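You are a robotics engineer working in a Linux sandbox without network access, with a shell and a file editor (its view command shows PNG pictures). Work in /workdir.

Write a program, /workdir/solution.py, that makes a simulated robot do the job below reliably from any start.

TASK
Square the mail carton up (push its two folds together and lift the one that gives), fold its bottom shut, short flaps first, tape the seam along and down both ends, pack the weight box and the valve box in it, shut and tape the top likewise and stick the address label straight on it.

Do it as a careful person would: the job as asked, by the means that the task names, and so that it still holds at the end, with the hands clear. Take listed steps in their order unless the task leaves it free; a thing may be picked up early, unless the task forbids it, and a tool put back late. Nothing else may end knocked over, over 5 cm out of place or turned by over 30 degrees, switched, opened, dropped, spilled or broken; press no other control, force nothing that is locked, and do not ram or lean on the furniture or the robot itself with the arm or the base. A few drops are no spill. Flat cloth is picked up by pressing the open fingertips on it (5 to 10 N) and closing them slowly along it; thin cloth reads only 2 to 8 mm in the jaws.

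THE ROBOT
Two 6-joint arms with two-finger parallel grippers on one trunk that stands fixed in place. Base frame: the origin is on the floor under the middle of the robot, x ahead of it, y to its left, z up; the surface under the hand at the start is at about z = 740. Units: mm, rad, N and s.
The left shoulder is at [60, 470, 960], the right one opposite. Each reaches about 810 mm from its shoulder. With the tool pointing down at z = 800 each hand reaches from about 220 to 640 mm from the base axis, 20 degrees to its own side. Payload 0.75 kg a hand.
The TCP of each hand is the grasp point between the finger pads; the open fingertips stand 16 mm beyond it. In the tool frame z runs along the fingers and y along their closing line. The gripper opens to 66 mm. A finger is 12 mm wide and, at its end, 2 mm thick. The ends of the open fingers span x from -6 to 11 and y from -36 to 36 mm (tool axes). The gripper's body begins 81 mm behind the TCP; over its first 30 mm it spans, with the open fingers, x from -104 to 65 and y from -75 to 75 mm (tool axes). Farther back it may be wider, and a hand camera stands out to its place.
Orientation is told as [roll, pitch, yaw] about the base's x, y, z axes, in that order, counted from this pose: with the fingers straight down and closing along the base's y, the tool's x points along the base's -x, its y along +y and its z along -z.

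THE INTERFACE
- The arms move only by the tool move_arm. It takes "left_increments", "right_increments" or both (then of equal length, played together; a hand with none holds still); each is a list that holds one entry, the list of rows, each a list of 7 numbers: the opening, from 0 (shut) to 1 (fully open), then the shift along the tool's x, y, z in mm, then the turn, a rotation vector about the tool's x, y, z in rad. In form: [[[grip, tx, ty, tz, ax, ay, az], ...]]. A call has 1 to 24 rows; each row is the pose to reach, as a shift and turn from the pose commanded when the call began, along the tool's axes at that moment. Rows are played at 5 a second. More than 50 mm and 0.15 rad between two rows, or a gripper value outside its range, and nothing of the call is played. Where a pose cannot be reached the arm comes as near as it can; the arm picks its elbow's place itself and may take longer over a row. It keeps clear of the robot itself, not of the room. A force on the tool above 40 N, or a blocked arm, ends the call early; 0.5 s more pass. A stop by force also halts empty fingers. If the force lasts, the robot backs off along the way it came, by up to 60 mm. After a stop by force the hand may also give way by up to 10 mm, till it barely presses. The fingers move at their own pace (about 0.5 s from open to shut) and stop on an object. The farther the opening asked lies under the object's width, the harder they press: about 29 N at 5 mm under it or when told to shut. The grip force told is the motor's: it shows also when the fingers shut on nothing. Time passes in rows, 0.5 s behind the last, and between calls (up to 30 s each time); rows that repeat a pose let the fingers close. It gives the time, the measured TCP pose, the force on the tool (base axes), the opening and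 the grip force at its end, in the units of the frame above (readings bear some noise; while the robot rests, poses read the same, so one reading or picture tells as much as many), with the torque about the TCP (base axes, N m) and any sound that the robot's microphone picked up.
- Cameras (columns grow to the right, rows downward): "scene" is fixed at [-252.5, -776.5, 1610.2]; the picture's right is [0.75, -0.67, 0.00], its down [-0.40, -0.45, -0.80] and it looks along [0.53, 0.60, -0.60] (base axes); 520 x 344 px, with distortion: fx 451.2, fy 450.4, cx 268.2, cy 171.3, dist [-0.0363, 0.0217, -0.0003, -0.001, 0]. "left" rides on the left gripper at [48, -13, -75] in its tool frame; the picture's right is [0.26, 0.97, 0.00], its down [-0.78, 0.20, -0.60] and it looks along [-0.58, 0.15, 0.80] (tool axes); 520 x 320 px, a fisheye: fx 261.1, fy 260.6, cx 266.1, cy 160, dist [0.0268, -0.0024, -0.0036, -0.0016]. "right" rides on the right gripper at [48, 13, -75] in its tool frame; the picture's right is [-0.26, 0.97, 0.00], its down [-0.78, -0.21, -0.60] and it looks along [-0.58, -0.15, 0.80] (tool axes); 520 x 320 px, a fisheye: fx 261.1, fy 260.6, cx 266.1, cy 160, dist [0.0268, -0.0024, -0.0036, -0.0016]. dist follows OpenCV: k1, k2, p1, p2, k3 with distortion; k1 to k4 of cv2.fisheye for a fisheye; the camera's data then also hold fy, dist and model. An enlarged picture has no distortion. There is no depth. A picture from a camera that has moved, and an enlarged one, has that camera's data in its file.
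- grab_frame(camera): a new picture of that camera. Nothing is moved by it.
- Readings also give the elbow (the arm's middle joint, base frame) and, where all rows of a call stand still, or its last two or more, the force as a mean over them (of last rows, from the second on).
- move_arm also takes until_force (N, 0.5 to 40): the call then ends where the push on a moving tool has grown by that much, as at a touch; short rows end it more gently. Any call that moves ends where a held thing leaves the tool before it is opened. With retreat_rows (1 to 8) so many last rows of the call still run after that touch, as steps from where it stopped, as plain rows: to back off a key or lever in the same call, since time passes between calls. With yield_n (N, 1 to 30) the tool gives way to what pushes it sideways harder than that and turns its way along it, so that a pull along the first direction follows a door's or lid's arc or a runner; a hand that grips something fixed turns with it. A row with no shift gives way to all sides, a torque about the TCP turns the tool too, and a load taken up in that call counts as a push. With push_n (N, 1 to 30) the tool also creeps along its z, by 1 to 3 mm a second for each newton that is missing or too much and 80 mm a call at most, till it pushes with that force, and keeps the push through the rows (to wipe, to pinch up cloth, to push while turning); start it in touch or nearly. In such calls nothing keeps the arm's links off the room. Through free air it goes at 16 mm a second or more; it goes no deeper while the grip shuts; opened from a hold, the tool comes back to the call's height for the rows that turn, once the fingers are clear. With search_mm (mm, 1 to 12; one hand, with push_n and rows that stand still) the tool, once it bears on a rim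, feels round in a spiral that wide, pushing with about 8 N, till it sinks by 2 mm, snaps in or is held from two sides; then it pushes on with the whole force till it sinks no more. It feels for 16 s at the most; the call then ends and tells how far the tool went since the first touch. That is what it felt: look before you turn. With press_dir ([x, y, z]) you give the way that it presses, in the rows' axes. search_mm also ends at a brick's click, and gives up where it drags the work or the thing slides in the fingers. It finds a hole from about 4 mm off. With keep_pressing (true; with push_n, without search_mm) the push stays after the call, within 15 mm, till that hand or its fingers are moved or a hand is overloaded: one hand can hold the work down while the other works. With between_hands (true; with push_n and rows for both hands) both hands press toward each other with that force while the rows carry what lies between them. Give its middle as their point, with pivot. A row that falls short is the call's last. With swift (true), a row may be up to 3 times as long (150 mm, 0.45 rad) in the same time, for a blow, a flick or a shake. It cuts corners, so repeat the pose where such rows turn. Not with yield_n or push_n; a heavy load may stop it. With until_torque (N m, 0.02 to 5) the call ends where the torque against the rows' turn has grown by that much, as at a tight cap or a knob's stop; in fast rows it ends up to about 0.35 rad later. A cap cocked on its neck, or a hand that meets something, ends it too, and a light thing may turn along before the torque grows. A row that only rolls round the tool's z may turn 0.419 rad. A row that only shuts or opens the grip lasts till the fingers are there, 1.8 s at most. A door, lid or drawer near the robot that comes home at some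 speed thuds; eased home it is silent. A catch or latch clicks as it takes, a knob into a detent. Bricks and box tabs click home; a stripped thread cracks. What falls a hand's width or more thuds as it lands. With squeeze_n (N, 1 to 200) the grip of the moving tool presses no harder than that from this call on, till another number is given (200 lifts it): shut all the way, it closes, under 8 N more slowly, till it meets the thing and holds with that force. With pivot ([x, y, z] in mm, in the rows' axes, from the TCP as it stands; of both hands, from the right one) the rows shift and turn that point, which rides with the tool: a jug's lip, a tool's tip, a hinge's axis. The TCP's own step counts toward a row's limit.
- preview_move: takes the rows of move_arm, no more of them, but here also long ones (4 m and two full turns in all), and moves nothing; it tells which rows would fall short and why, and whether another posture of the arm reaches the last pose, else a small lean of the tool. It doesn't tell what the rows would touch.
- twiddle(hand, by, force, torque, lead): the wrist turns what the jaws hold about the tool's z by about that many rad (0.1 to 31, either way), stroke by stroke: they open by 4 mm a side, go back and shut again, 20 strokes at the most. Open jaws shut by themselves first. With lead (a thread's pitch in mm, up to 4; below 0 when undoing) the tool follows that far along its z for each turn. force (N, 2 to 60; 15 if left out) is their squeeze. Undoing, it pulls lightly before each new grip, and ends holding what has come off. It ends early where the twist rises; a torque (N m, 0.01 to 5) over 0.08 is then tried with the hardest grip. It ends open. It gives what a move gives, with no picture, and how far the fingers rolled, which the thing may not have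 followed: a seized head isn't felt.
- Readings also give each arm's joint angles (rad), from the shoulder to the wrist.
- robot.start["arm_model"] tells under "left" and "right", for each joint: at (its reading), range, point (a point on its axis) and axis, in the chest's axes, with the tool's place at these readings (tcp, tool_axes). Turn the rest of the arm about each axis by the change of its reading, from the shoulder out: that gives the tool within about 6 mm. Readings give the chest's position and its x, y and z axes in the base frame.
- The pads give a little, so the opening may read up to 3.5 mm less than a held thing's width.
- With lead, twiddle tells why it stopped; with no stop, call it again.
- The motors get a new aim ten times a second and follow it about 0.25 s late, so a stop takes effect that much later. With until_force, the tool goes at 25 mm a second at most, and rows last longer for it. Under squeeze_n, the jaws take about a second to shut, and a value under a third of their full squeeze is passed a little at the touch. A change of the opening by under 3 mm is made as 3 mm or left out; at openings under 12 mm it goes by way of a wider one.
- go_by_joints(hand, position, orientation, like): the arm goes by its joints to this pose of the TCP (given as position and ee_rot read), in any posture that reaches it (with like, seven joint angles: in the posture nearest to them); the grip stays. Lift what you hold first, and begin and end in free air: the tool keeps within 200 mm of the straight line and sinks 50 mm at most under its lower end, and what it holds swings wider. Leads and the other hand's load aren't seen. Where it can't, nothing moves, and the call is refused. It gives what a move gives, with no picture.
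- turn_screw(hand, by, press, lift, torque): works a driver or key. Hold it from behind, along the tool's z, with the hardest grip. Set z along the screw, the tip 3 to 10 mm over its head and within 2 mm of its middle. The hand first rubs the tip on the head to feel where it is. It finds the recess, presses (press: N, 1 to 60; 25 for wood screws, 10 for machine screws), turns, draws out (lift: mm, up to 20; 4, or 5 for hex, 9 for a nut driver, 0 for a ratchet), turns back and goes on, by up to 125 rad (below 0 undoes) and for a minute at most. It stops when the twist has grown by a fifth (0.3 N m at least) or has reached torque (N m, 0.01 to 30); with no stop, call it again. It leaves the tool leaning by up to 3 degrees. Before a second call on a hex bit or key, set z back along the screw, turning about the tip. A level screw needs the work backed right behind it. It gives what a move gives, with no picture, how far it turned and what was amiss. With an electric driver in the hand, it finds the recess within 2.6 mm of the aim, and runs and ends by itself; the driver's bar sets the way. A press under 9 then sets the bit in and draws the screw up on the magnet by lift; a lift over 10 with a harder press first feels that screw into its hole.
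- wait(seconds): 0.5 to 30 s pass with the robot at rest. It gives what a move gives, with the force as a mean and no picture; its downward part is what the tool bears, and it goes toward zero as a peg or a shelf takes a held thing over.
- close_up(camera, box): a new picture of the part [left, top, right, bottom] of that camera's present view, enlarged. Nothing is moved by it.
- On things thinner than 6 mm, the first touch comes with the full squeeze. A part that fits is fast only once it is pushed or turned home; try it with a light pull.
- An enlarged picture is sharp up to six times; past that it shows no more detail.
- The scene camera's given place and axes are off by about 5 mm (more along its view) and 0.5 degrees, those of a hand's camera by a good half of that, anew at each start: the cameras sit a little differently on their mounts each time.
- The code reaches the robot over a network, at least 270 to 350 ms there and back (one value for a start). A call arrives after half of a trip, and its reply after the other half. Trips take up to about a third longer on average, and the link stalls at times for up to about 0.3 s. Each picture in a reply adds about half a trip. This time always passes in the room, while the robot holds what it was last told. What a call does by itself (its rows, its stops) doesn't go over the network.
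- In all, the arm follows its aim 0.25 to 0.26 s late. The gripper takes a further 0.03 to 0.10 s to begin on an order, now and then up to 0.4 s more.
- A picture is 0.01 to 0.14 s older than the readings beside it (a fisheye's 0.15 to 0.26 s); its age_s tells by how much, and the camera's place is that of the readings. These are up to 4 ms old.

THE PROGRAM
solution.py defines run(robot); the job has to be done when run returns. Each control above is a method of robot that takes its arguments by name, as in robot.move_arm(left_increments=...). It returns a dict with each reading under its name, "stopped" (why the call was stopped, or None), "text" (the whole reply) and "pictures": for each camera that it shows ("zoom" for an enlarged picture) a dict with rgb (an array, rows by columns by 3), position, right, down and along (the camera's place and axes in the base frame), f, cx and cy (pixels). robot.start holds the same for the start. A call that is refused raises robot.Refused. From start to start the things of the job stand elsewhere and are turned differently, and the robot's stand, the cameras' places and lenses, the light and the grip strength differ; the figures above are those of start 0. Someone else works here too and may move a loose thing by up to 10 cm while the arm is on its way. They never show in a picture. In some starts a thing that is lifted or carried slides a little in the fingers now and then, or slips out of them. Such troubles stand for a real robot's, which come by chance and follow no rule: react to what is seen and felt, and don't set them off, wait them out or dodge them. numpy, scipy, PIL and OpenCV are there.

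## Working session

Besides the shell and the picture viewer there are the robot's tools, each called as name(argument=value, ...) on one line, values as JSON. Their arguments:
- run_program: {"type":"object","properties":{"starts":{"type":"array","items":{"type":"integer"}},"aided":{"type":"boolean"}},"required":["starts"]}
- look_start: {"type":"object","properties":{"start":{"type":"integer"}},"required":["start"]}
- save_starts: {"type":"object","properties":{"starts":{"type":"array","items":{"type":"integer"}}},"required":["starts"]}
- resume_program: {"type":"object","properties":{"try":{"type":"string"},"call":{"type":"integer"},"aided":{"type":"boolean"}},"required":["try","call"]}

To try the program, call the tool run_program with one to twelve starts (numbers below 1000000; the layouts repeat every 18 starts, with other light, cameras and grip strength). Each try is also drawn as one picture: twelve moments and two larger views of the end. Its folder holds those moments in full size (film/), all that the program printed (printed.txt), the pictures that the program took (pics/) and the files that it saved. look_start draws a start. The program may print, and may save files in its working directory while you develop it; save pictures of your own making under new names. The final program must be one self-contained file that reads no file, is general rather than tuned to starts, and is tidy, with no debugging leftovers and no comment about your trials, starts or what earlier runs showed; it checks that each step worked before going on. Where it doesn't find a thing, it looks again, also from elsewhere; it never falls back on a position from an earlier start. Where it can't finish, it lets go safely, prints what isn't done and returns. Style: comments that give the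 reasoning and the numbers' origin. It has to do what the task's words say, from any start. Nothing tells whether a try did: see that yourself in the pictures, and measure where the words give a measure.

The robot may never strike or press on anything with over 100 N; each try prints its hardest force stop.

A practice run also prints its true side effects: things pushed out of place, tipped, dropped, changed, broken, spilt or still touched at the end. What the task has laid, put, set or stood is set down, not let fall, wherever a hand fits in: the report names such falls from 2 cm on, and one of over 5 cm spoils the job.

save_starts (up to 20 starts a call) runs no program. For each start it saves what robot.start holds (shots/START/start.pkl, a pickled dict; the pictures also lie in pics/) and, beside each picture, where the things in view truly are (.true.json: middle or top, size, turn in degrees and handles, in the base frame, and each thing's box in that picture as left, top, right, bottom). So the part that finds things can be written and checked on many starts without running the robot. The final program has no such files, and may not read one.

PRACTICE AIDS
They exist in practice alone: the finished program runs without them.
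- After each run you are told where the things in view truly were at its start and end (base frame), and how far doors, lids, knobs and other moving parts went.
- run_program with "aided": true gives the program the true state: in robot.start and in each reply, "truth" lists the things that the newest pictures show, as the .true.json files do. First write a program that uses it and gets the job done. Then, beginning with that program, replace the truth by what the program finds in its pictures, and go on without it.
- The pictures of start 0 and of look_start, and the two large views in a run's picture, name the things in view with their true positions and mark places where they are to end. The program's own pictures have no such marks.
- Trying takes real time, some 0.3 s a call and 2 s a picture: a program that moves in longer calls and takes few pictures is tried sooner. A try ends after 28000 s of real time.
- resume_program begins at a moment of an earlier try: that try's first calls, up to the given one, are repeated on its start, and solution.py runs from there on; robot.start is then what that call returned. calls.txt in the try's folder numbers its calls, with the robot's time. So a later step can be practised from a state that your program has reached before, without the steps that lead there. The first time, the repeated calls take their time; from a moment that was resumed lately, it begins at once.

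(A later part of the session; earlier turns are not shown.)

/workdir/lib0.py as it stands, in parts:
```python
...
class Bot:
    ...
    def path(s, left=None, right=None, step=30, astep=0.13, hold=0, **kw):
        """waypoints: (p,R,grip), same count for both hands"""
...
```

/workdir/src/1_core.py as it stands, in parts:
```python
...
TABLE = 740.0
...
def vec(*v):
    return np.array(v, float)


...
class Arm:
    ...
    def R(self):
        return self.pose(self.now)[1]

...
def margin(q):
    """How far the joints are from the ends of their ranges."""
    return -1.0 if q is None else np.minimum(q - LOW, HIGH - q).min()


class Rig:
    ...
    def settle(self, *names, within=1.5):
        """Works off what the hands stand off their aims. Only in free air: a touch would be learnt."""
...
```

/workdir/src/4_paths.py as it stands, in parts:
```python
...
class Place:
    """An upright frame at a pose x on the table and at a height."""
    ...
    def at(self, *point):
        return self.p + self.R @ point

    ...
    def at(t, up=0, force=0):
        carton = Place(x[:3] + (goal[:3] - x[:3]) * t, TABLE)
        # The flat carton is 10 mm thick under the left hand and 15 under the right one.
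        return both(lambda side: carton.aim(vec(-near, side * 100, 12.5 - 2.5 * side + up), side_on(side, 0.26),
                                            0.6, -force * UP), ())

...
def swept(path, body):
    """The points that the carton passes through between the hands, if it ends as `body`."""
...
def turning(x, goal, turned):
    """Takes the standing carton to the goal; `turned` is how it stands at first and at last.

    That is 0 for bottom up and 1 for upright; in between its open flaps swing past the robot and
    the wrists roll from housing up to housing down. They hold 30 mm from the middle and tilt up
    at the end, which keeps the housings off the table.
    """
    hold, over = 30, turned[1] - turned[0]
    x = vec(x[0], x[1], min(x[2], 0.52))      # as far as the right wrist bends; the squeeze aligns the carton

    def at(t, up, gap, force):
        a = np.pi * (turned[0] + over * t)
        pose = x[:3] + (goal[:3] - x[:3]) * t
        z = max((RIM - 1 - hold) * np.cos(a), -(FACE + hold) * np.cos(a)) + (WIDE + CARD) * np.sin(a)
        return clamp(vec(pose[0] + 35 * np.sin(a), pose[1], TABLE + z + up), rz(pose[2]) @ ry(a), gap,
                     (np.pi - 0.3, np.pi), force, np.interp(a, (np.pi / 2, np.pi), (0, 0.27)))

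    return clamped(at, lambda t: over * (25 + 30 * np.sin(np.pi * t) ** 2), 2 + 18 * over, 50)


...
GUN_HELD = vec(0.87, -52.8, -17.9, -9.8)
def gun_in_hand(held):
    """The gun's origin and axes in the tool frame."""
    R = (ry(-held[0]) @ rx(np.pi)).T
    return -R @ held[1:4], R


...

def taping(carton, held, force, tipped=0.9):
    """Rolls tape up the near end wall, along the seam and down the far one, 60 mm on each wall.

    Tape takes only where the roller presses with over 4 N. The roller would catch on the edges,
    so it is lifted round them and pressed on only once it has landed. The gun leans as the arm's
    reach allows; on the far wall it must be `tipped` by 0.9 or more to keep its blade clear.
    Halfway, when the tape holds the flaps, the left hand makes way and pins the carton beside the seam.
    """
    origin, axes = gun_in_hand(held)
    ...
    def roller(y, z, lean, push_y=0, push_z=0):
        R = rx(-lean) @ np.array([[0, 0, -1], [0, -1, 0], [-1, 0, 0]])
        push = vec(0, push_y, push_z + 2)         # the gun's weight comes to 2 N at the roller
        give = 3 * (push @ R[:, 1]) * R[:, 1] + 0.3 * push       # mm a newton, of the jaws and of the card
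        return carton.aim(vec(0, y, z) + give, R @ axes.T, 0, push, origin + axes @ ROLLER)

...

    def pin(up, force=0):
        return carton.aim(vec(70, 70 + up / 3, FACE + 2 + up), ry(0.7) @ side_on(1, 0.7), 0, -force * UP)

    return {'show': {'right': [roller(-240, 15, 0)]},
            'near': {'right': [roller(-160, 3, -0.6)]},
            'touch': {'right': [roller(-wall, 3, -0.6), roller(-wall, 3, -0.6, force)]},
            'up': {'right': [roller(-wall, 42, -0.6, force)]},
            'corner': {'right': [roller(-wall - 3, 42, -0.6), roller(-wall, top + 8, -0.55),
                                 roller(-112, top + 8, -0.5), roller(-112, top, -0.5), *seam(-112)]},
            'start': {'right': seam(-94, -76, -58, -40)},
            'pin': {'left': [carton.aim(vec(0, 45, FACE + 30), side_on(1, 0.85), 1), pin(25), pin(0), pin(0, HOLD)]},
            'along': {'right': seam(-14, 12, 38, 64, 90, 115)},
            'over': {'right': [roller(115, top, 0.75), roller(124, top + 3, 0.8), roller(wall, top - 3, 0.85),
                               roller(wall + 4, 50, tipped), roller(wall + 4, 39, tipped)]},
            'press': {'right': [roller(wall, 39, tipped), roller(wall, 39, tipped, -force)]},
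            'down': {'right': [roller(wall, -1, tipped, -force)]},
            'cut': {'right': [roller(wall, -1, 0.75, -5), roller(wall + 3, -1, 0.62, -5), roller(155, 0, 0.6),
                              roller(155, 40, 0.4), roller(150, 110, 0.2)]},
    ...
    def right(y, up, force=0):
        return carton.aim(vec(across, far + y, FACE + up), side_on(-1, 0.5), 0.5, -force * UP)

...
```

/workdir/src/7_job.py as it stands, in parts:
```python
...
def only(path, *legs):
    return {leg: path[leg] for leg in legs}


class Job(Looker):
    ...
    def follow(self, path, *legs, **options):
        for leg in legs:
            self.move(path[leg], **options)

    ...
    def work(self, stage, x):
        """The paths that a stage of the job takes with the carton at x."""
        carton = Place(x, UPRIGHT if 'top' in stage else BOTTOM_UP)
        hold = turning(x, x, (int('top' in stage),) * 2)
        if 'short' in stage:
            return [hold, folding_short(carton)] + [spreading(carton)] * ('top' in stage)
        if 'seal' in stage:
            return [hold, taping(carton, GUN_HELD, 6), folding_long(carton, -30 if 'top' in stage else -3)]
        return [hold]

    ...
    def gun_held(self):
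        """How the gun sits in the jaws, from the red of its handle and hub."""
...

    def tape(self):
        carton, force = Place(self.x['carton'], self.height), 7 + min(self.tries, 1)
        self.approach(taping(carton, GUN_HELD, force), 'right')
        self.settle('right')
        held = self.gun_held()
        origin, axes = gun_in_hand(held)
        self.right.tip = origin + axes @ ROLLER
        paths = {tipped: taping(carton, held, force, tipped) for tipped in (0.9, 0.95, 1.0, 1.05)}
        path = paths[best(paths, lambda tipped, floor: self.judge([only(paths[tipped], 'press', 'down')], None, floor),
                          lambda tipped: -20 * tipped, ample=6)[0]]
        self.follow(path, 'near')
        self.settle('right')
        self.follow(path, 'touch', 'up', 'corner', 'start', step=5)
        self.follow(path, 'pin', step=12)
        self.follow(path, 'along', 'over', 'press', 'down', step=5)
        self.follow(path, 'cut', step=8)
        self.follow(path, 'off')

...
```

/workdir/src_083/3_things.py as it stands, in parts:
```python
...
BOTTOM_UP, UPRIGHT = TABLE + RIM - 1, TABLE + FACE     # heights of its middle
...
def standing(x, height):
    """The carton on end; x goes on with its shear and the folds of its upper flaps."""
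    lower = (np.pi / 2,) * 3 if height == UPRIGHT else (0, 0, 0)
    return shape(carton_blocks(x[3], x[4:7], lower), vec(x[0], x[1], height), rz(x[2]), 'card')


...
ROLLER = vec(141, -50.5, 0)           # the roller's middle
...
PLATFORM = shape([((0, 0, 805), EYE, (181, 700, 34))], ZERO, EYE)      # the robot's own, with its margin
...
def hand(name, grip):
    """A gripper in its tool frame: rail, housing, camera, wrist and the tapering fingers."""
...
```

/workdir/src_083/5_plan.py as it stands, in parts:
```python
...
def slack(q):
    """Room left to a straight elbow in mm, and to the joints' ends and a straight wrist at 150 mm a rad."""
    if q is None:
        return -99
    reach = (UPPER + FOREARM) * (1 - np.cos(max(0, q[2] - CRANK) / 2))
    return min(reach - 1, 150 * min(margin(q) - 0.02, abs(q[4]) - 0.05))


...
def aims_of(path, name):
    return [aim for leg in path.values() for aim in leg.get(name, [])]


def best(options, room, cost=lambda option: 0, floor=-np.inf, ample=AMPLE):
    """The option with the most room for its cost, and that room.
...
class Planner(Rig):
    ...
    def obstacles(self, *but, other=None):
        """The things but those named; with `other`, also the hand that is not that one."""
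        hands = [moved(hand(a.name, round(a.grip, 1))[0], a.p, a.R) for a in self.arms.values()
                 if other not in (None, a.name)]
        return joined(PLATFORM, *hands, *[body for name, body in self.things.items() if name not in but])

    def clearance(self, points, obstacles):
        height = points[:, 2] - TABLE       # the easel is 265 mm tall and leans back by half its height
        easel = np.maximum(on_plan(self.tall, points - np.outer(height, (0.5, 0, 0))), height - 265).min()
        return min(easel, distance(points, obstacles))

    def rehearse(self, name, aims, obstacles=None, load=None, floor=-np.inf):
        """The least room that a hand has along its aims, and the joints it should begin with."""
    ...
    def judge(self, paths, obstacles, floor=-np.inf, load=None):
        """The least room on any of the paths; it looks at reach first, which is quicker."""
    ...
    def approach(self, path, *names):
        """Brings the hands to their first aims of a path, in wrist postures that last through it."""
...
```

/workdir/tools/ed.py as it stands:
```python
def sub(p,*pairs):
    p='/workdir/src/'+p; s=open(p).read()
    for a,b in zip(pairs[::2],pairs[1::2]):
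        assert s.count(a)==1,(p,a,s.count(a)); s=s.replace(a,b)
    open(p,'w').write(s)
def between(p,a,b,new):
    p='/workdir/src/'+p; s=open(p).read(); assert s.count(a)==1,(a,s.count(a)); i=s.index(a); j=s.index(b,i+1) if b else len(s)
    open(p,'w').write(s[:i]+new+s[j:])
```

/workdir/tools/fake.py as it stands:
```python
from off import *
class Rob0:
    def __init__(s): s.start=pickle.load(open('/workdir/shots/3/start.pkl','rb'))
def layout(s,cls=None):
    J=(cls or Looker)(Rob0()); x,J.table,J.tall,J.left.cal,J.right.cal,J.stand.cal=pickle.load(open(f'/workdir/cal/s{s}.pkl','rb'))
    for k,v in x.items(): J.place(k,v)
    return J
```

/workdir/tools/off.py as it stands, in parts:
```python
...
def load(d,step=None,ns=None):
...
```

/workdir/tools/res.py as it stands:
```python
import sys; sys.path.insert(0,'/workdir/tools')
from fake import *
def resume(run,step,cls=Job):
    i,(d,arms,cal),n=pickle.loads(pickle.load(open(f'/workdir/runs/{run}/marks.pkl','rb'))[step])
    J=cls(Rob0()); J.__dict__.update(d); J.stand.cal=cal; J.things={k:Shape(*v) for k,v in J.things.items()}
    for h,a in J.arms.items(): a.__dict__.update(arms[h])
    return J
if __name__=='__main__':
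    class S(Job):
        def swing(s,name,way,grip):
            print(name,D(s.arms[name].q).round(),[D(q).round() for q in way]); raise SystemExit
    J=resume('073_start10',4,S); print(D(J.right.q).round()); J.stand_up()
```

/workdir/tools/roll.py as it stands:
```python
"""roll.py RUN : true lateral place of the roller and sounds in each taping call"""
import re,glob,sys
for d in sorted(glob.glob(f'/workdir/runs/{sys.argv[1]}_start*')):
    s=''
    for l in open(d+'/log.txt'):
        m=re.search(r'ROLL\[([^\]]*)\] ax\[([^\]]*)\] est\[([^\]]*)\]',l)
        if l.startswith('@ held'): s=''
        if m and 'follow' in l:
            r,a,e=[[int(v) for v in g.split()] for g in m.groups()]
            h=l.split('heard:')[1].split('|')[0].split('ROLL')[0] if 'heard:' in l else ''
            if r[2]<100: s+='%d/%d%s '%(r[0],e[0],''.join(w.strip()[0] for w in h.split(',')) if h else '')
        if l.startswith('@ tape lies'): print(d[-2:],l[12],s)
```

```bash
cd /workdir && python3 - <<'E'
import sys; sys.path.insert(0,'tools')
from res import *
import off
P=pickle.load(open('runs/084_start49/views.pkl','rb')); last=None
for p in P:
    t=p['truth'].get('label feeder')
    if t and t['centre']!=last: print(p['n'],p['step'],t['centre']); last=t['centre']
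del P
J=resume('084_start41',11)
c0=off.clamp
for r in (0.1,0.3,0.5,0.7):
    off.clamp=lambda p,R,gap,rolls,*a: c0(p,R,gap,(np.pi-r,np.pi),*a)
    o=[]
    for x in ([380,-216,17],[380,-216,22],[400,-193,25],[420,-193,28],[410,-207,33],[370,-214,19],[440,-160,19]):
        x=vec(x[0],x[1],np.radians(x[2]))
        A=aims_of(turning(vec(410,-206,.56),x,(0,1)),'left')
        o.append((round(J.rehearse('left',A)[0]),round(J.rehearse('left',A,PLATFORM)[0])))
    print(r,o,min((a.p+hand('left',.9)[1]@a.R.T)[:,2].min() for a in A)-TABLE)
off.clamp=c0
J=resume('084_start41',7); x=vec(410,-206,.56,0,1.57,1.57,1.57); ob=J.obstacles('carton','tape gun')
for g in ([400,-193,25],[380,-214,22],[390,-200,25]):
    g=vec(g[0],g[1],np.radians(g[2])); p=turning(x,g,(0,1)); print(g,[round(J.judge([w],ob)) for w in J.work('top short',g)+[only(p,'turn','off')]],J.clearance(swept(p,standing(np.r_[g,0,0,0,0],UPRIGHT)),ob))
E
```

```text
3 find the things [463.0, 247.0, 777.0]
698 put the tape gun back [456.0, 247.0, 777.0]
0.1 [(-99, -99), (-26, -26), (-22, -22), (-15, -15), (9, 5), (-99, -99), (-99, -99)] 1.8737865875259558
0.3 [(-8, -8), (16, 12), (19, 12), (20, 12), (20, -1), (5, 5), (-23, -23)] 0.705395664170851
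0.5 [(20, 9), (20, 9), (20, 9), (20, 9), (20, -6), (20, 9), (18, 9)] 2.8078642089644745
0.7 [(20, 8), (20, 8), (20, 8), (20, 8), (20, -15), (20, 8), (20, 8)] 8.097373435749319
[ 400.  -193.     0.4] [18, 20, 20, 16] 68.0
[ 380.  -214.     0.4] [16, 15, 20, 16] 71.76667370488033
[ 390.  -200.     0.4] [11, 20, 20, 12] 73.18770002579578
```

```bash
cd /workdir && sed -n '/===== 7/,/===== 8/p' runs/084_start41/log.txt | grep -E "handle:2(0[5-9]|1)" | sed -E 's/ (bb|bt|fb|ft|lb|lt|rb|rt)-?[0-9]+\b//g; s/ g59.[0-9]//g; s/\/follow:31//' | cut -c1-170; sed -n '/===== 13/,/===== 15/p' runs/084_start49/log.txt | grep -E " l\[" | grep -vE "stick_label:52|close_in:47" | sed -E 's/ (bb|bt|fb|ft|lb|lt|rb|rt)-?[0-9]+\b//g; s/ g[0-9.]+//g; s/\/follow:31//; s/attempt:[0-9]+\///; s/ r\[.*F\[[^]]*\]//' | cut -c1-110 | head -24
```

```text
283 688 handle:205 l[333 -72 844] e[0 -1 -2] F[4 -7 -7] r[487 -339 845] e[1 -1 -1] F[12 -1 -7] g58.8
284 690 handle:205 l[345 -82 845] e[5 2 -1] F[-8 18 -3] r[480 -325 845] e[1 0 -1] F[11 -13 -1] | K[414 -206 876] y30 t90 lw91
285 691 handle:209 l[345 -81 865] e[5 2 -6] F[1 1 -9] r[479 -325 868] e[0 0 -3] F[12 -10 -8] | K[414 -205 898] y30 t90 lw91
286 697 handle:209 l[367 -84 895] e[-1 -1 -6] F[1 1 -8] r[488 -334 901] e[2 1 0] F[14 -10 -5] g58.8 | K[457 -198 889] y26 t162 lw91
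287 701 handle:209 l[325 -86 845] e[-3 -3 -1] F[-4 7 2] r[435 -345 846] e[3 -1 0] F[7 -10 2] | K[383 -217 811] y22 t90 lw91
288 703 handle:209 l[326 -87 826] e[-2 -3 5] F[-12 22 10] r[439 -345 826] e[6 0 5] F[-4 -12 13] g58.5 | K[385 -217 792] y22 t90 lw91
289 706 handle:213 l[317 -55 878] e[1 1 -4] F[3 -6 -7] r[447 -371 880] e[3 1 -1] F[0 0 -5] g58.8 | K[386 -218 792] y22 t90 lw90
615 1436 stick_label:517/take_label:482 l[335 265 954] e[2 -2 0] F[7 -5 1] | K[397 -199 792] y26 t90 lw90
618 1443 stick_label:517/take_label:490 l[358 225 936] e[0 1 4] F[-5 8 -2]
619 1448 stick_label:517/take_label:490 l[350 159 880] e[1 -1 1] F[-4 11 3] | K[397 -199 792] y26 t90 lw90
622 1451 take_label:492 l[357 192 820] e[1 -1 -1] F[2 -2 2]
623 1453 take_label:494 l[394 207 816] e[1 -1 0] F[-4 8 4]
624 1455 stick_label:517/take_label:495 l[394 207 816] e[1 -1 1] F[-7 6 6]
625 1460 take_label:497 l[352 190 947] e[0 -1 -2] F[0 2 -4] | K[397 -199 792] y26 t90 lw90
626 1466 stick_label:519 l[365 366 1006] e[1 -1 1] F[8 -6 1] | K[397 -198 792] y26 t90
627 1472 stick_label:519 l[429 227 1067] e[1 1 2] F[-7 3 -4] | K[397 -199 792] y26 t90 lw90
628 1474 stick_label:519 l[460 -99 1113] e[-1 0 -2] F[-6 8 2] | K[397 -199 792] y26 t90 lw90
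630 1478 stick_label:519 l[412 -162 964] e[-1 1 -4] F[-5 17 0] | K[397 -199 792] y26 t90 lw90
645 1517 return_gun:455 l[312 -177 1029] e[1 0 2] F[-5 8 3]
647 1522 return_gun:455 l[277 -56 974] e[0 1 -3] F[-7 16 -4]
674 1591 handle:204/close_in:44 l[262 -24 979] e[1 1 -4] F[4 -10 0]
675 1592 handle:204/close_in:44 l[261 -15 979] e[0 1 -5] F[4 -8 -1]
677 1598 handle:204/close_in:44 l[322 -46 869] e[1 1 -2] F[-3 6 4]
683 1608 close_in:46 l[326 -56 818] e[0 2 -3] F[-4 6 5]
688 1612 handle:205 l[326 -58 820] e[0 0 -1] F[-2 6 6]
689 1613 handle:205 l[331 -71 823] e[-1 0 1] F[-7 16 -4] | K[396 -197 793] y27 t90 lw90
690 1614 handle:209 l[331 -71 823] e[-1 0 1] F[-7 15 -2]
691 1616 handle:209 l[332 -71 822] e[0 0 1] F[-8 21 6] | K[375 -207 792] y17 t90 lw90
692 1617 handle:209 l[332 -72 822] e[1 0 1] F[-9 21 7] | K[374 -207 792] y17 t90 lw90
693 1620 handle:213 l[323 -43 878] e[0 0 -3] F[4 -7 -5] | K[374 -207 792] y16 t90 lw90
694 1622 return_gun:468/rest:39 l[459 72 953] e[-1 -2 -4] F[0 0 -6] | K[374 -206 792] y16 t90 lw90
```

```bash
cd /workdir && python3 - <<'E'
import sys; sys.path.insert(0,'tools')
from ed import *
sub('4_paths.py','''the squeeze aligns the carton
''','''the squeeze aligns the carton
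    roll = np.pi - np.interp(min(x[2], goal[2]), (0.33, 0.44), (0.47, 0.3))     # short of the left wrist's end
''',"(np.pi - 0.3, np.pi), force,","(roll, np.pi), force,",
'''[roller(-wall - 3, 42, -0.6), roller(-wall, top + 8, -0.55),
                                 roller(-112, top + 8, -0.5), roller(-112, top, -0.5), *seam(-112)]},
''','''[roller(-wall - 3, 42, -0.6), roller(-wall, top + 8, -0.55)]},
            'land': {'right': [roller(-112, top + 8, -0.5), roller(-112, top, -0.5), *seam(-112)]},
''')
sub('5_plan.py','''    if q is None:
        return -99
''','''    if margin(q) < 0.025:
        return -99
''')
between('7_job.py','    def tape(self):',"        self.follow(path, 'pin', step=12)",'''    def aim_gun(self, plan):
        """The path plan(held, tipped) for the gun as it now sits, tipped as far as the arm reaches."""
        held = self.gun_held()
        origin, axes = gun_in_hand(held)
        self.right.tip = origin + axes @ ROLLER
        paths = {tipped: plan(held, tipped) for tipped in (0.9, 0.95, 1.0, 1.05)}
        return paths[best(paths, lambda tipped, floor: self.judge([only(paths[tipped], 'press', 'down')], None, floor),
                          lambda tipped: -20 * tipped, ample=6)[0]]

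    def tape(self):
        # Tape takes within 13 mm of the seam. Under its press the arm draws the roller 3 mm towards
        # the robot; further passes go to either side, in case it was off by more.
        x, aside = self.x['carton'], 3 + (0, 7, -7, 12, 0)[self.tries]
        seam = Place((*Place(x, 0).at(aside, 0, 0)[:2], x[2]), self.height)
        plan = partial(taping, seam, 7 + min(self.tries, 1))
        self.approach(plan(), 'right')
        self.settle('right')
        path = self.aim_gun(plan)
        self.follow(path, 'near')
        self.settle('right')
        self.follow(path, 'touch', 'up', 'corner', step=5)
        path = self.aim_gun(plan)         # pressing on the wall loosens the jaws, and the gun may turn in them
        self.follow(path, 'land', 'start', step=5)
''')
sub('4_paths.py','def taping(carton, held, force, tipped=0.9):','def taping(carton, force, held=GUN_HELD, tipped=0.9):')
sub('7_job.py','taping(carton, GUN_HELD, 6)','taping(carton, 6)')
E
sed -i "s/if l.startswith('@ held'): s=''/if l.startswith('@ held'): s+='H'+l.split('[')[1].split()[0]+' '/; s/print(d\[-2:\],l\[12\],s)/print(d[-2:],l[12],s); s=''/" tools/roll.py
python3 tools/mk.py && python3 tools/smoke.py | tail -2; (bash tools/par.sh dry2.py 17 -- 1 2 3 5 6 7 8 9 10 11 14 15 16) 2>&1 | sed -E 's/ g0,0.15,0,0 b0 u[0-9]+ r12//g; s/\|(9|10): [wv]\[[^]]*\] //g; s/cpu [0-9]+ robot [0-9]+ s//' | cut -c1-330
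```

```text
Trouble: first call move_arm.
===== END
L 1   |2: drag[350 -90  0] |4: B>430,-165,22 |6: B>400,-207,28 gun[0 0] r:slack=2@tape |7: U>400,-200,25 |12: gun[0 0] 
L 2   |1: w[365 260  0] g0,0.15,0,0 b0 u10 r7 |2: drag[350 -90  0] |4: B>430,-158,22 r:slack=5@close_in |6: B>400,-214,28 gun[0 0] r:slack=3@tape |7: U>400,-193,25 |12: U>420,-193,28 gun[0 0] r:slack=5@tape
L 3   |1: w[365 260  0] g45,0.4,3.1,0 b0 u10 r12 |2: drag[350 -90  0] |4: B>430,-165,22 r:slack=4@close_in |6: B>410,-207,28 gun[0 0] r:slack=2@tape |7: U>400,-200,25 |12: gun[0 0] r:slack=1@tape
L 5   |4: B>400,-186,25 |6: B>410,-207,28 gun[ 0 -20] r:slack=1@tape |7: U>400,-200,25 |12: gun[0 0] 
L 6   |1: v[300 355  0] g45,0.15,0,0 b50 u10 r12 |2: drag[400 -200  13] |3: (20, 0.4) |4: B>370,-193,19 |6: B>410,-207,28 gun[0 0] r:slack=1@tape |7: U>400,-193,25 |12: U>420,-200,28 gun[0 0] 
L 7   |2: drag[375 -134  -6] |4: B>400,-186,25 r:slack=2@handle |6: B>400,-207,28 gun[ 0 -20] r:slack=1@tape |7: U>400,-200,25 |12: gun[0 0] r:slack=5@tape
L 8   |3: (20, 0.4) |4: B>400,-179,25 |6: B>400,-214,28 gun[0 0] r:slack=1@tape |7: U>400,-193,25 |12: U>420,-200,28 gun[0 0] r:slack=4@tape
L 9   |2: drag[375 -200  13] l:slack=4@close_in l:plat=-2@lay_out |4: B>370,-207,16 |6: B>400,-207,28 gun[0 0] r:slack=-1@tape |7: U>370,-214,19 |12: U>420,-200,28 gun[0 0] 
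L 10   |1: v[300 355  0] g30,0.15,3.1,0 b0 u10 r11 w[365 220  0] g0,0.15,0,-0.25 b0 u10 r12 |2: drag[400 -156  13] (25s) |4: B>400,-179,25 |6: B>400,-214,28 gun[0 0] r:slack=2@tape |7: U>400,-193,25 |12: U>420,-193,28 gun[0 0] r:slack=5@tape
L 11   |1: w[365 281 90] g-15,0.15,0,0 b0 u10 r12 |2: drag[375 -134  13] |4: B>400,-186,25 |6: B>400,-214,28 gun[0 0] r:slack=2@tape |7: U>400,-200,25 |12: gun[0 0] r:slack=5@tape
L 14   |2: drag[375 -68  0] |4: B>400,-186,25 |6: B>410,-207,28 gun[60 -40] gun[-60 -159] r:slack=2@tape |7: U>400,-200,25 |12: gun[0 20] 
L 15   |2: drag[400 -2  0] |4: B>400,-186,25 |6: B>410,-214,28 gun[ 0 -139] gun[ 0 -79] r:slack=3@tape |7: U>400,-200,25 |12: gun[ 0 -20] r:slack=5@tape
L 16   |2: drag[450 -134  20] |4: B>400,-186,25 |6: B>400,-214,28 gun[20 -20] r:slack=1@tape |7: U>400,-200,25 |12: gun[40 20] r:slack=3@tape |14: gun[0 0] 
```

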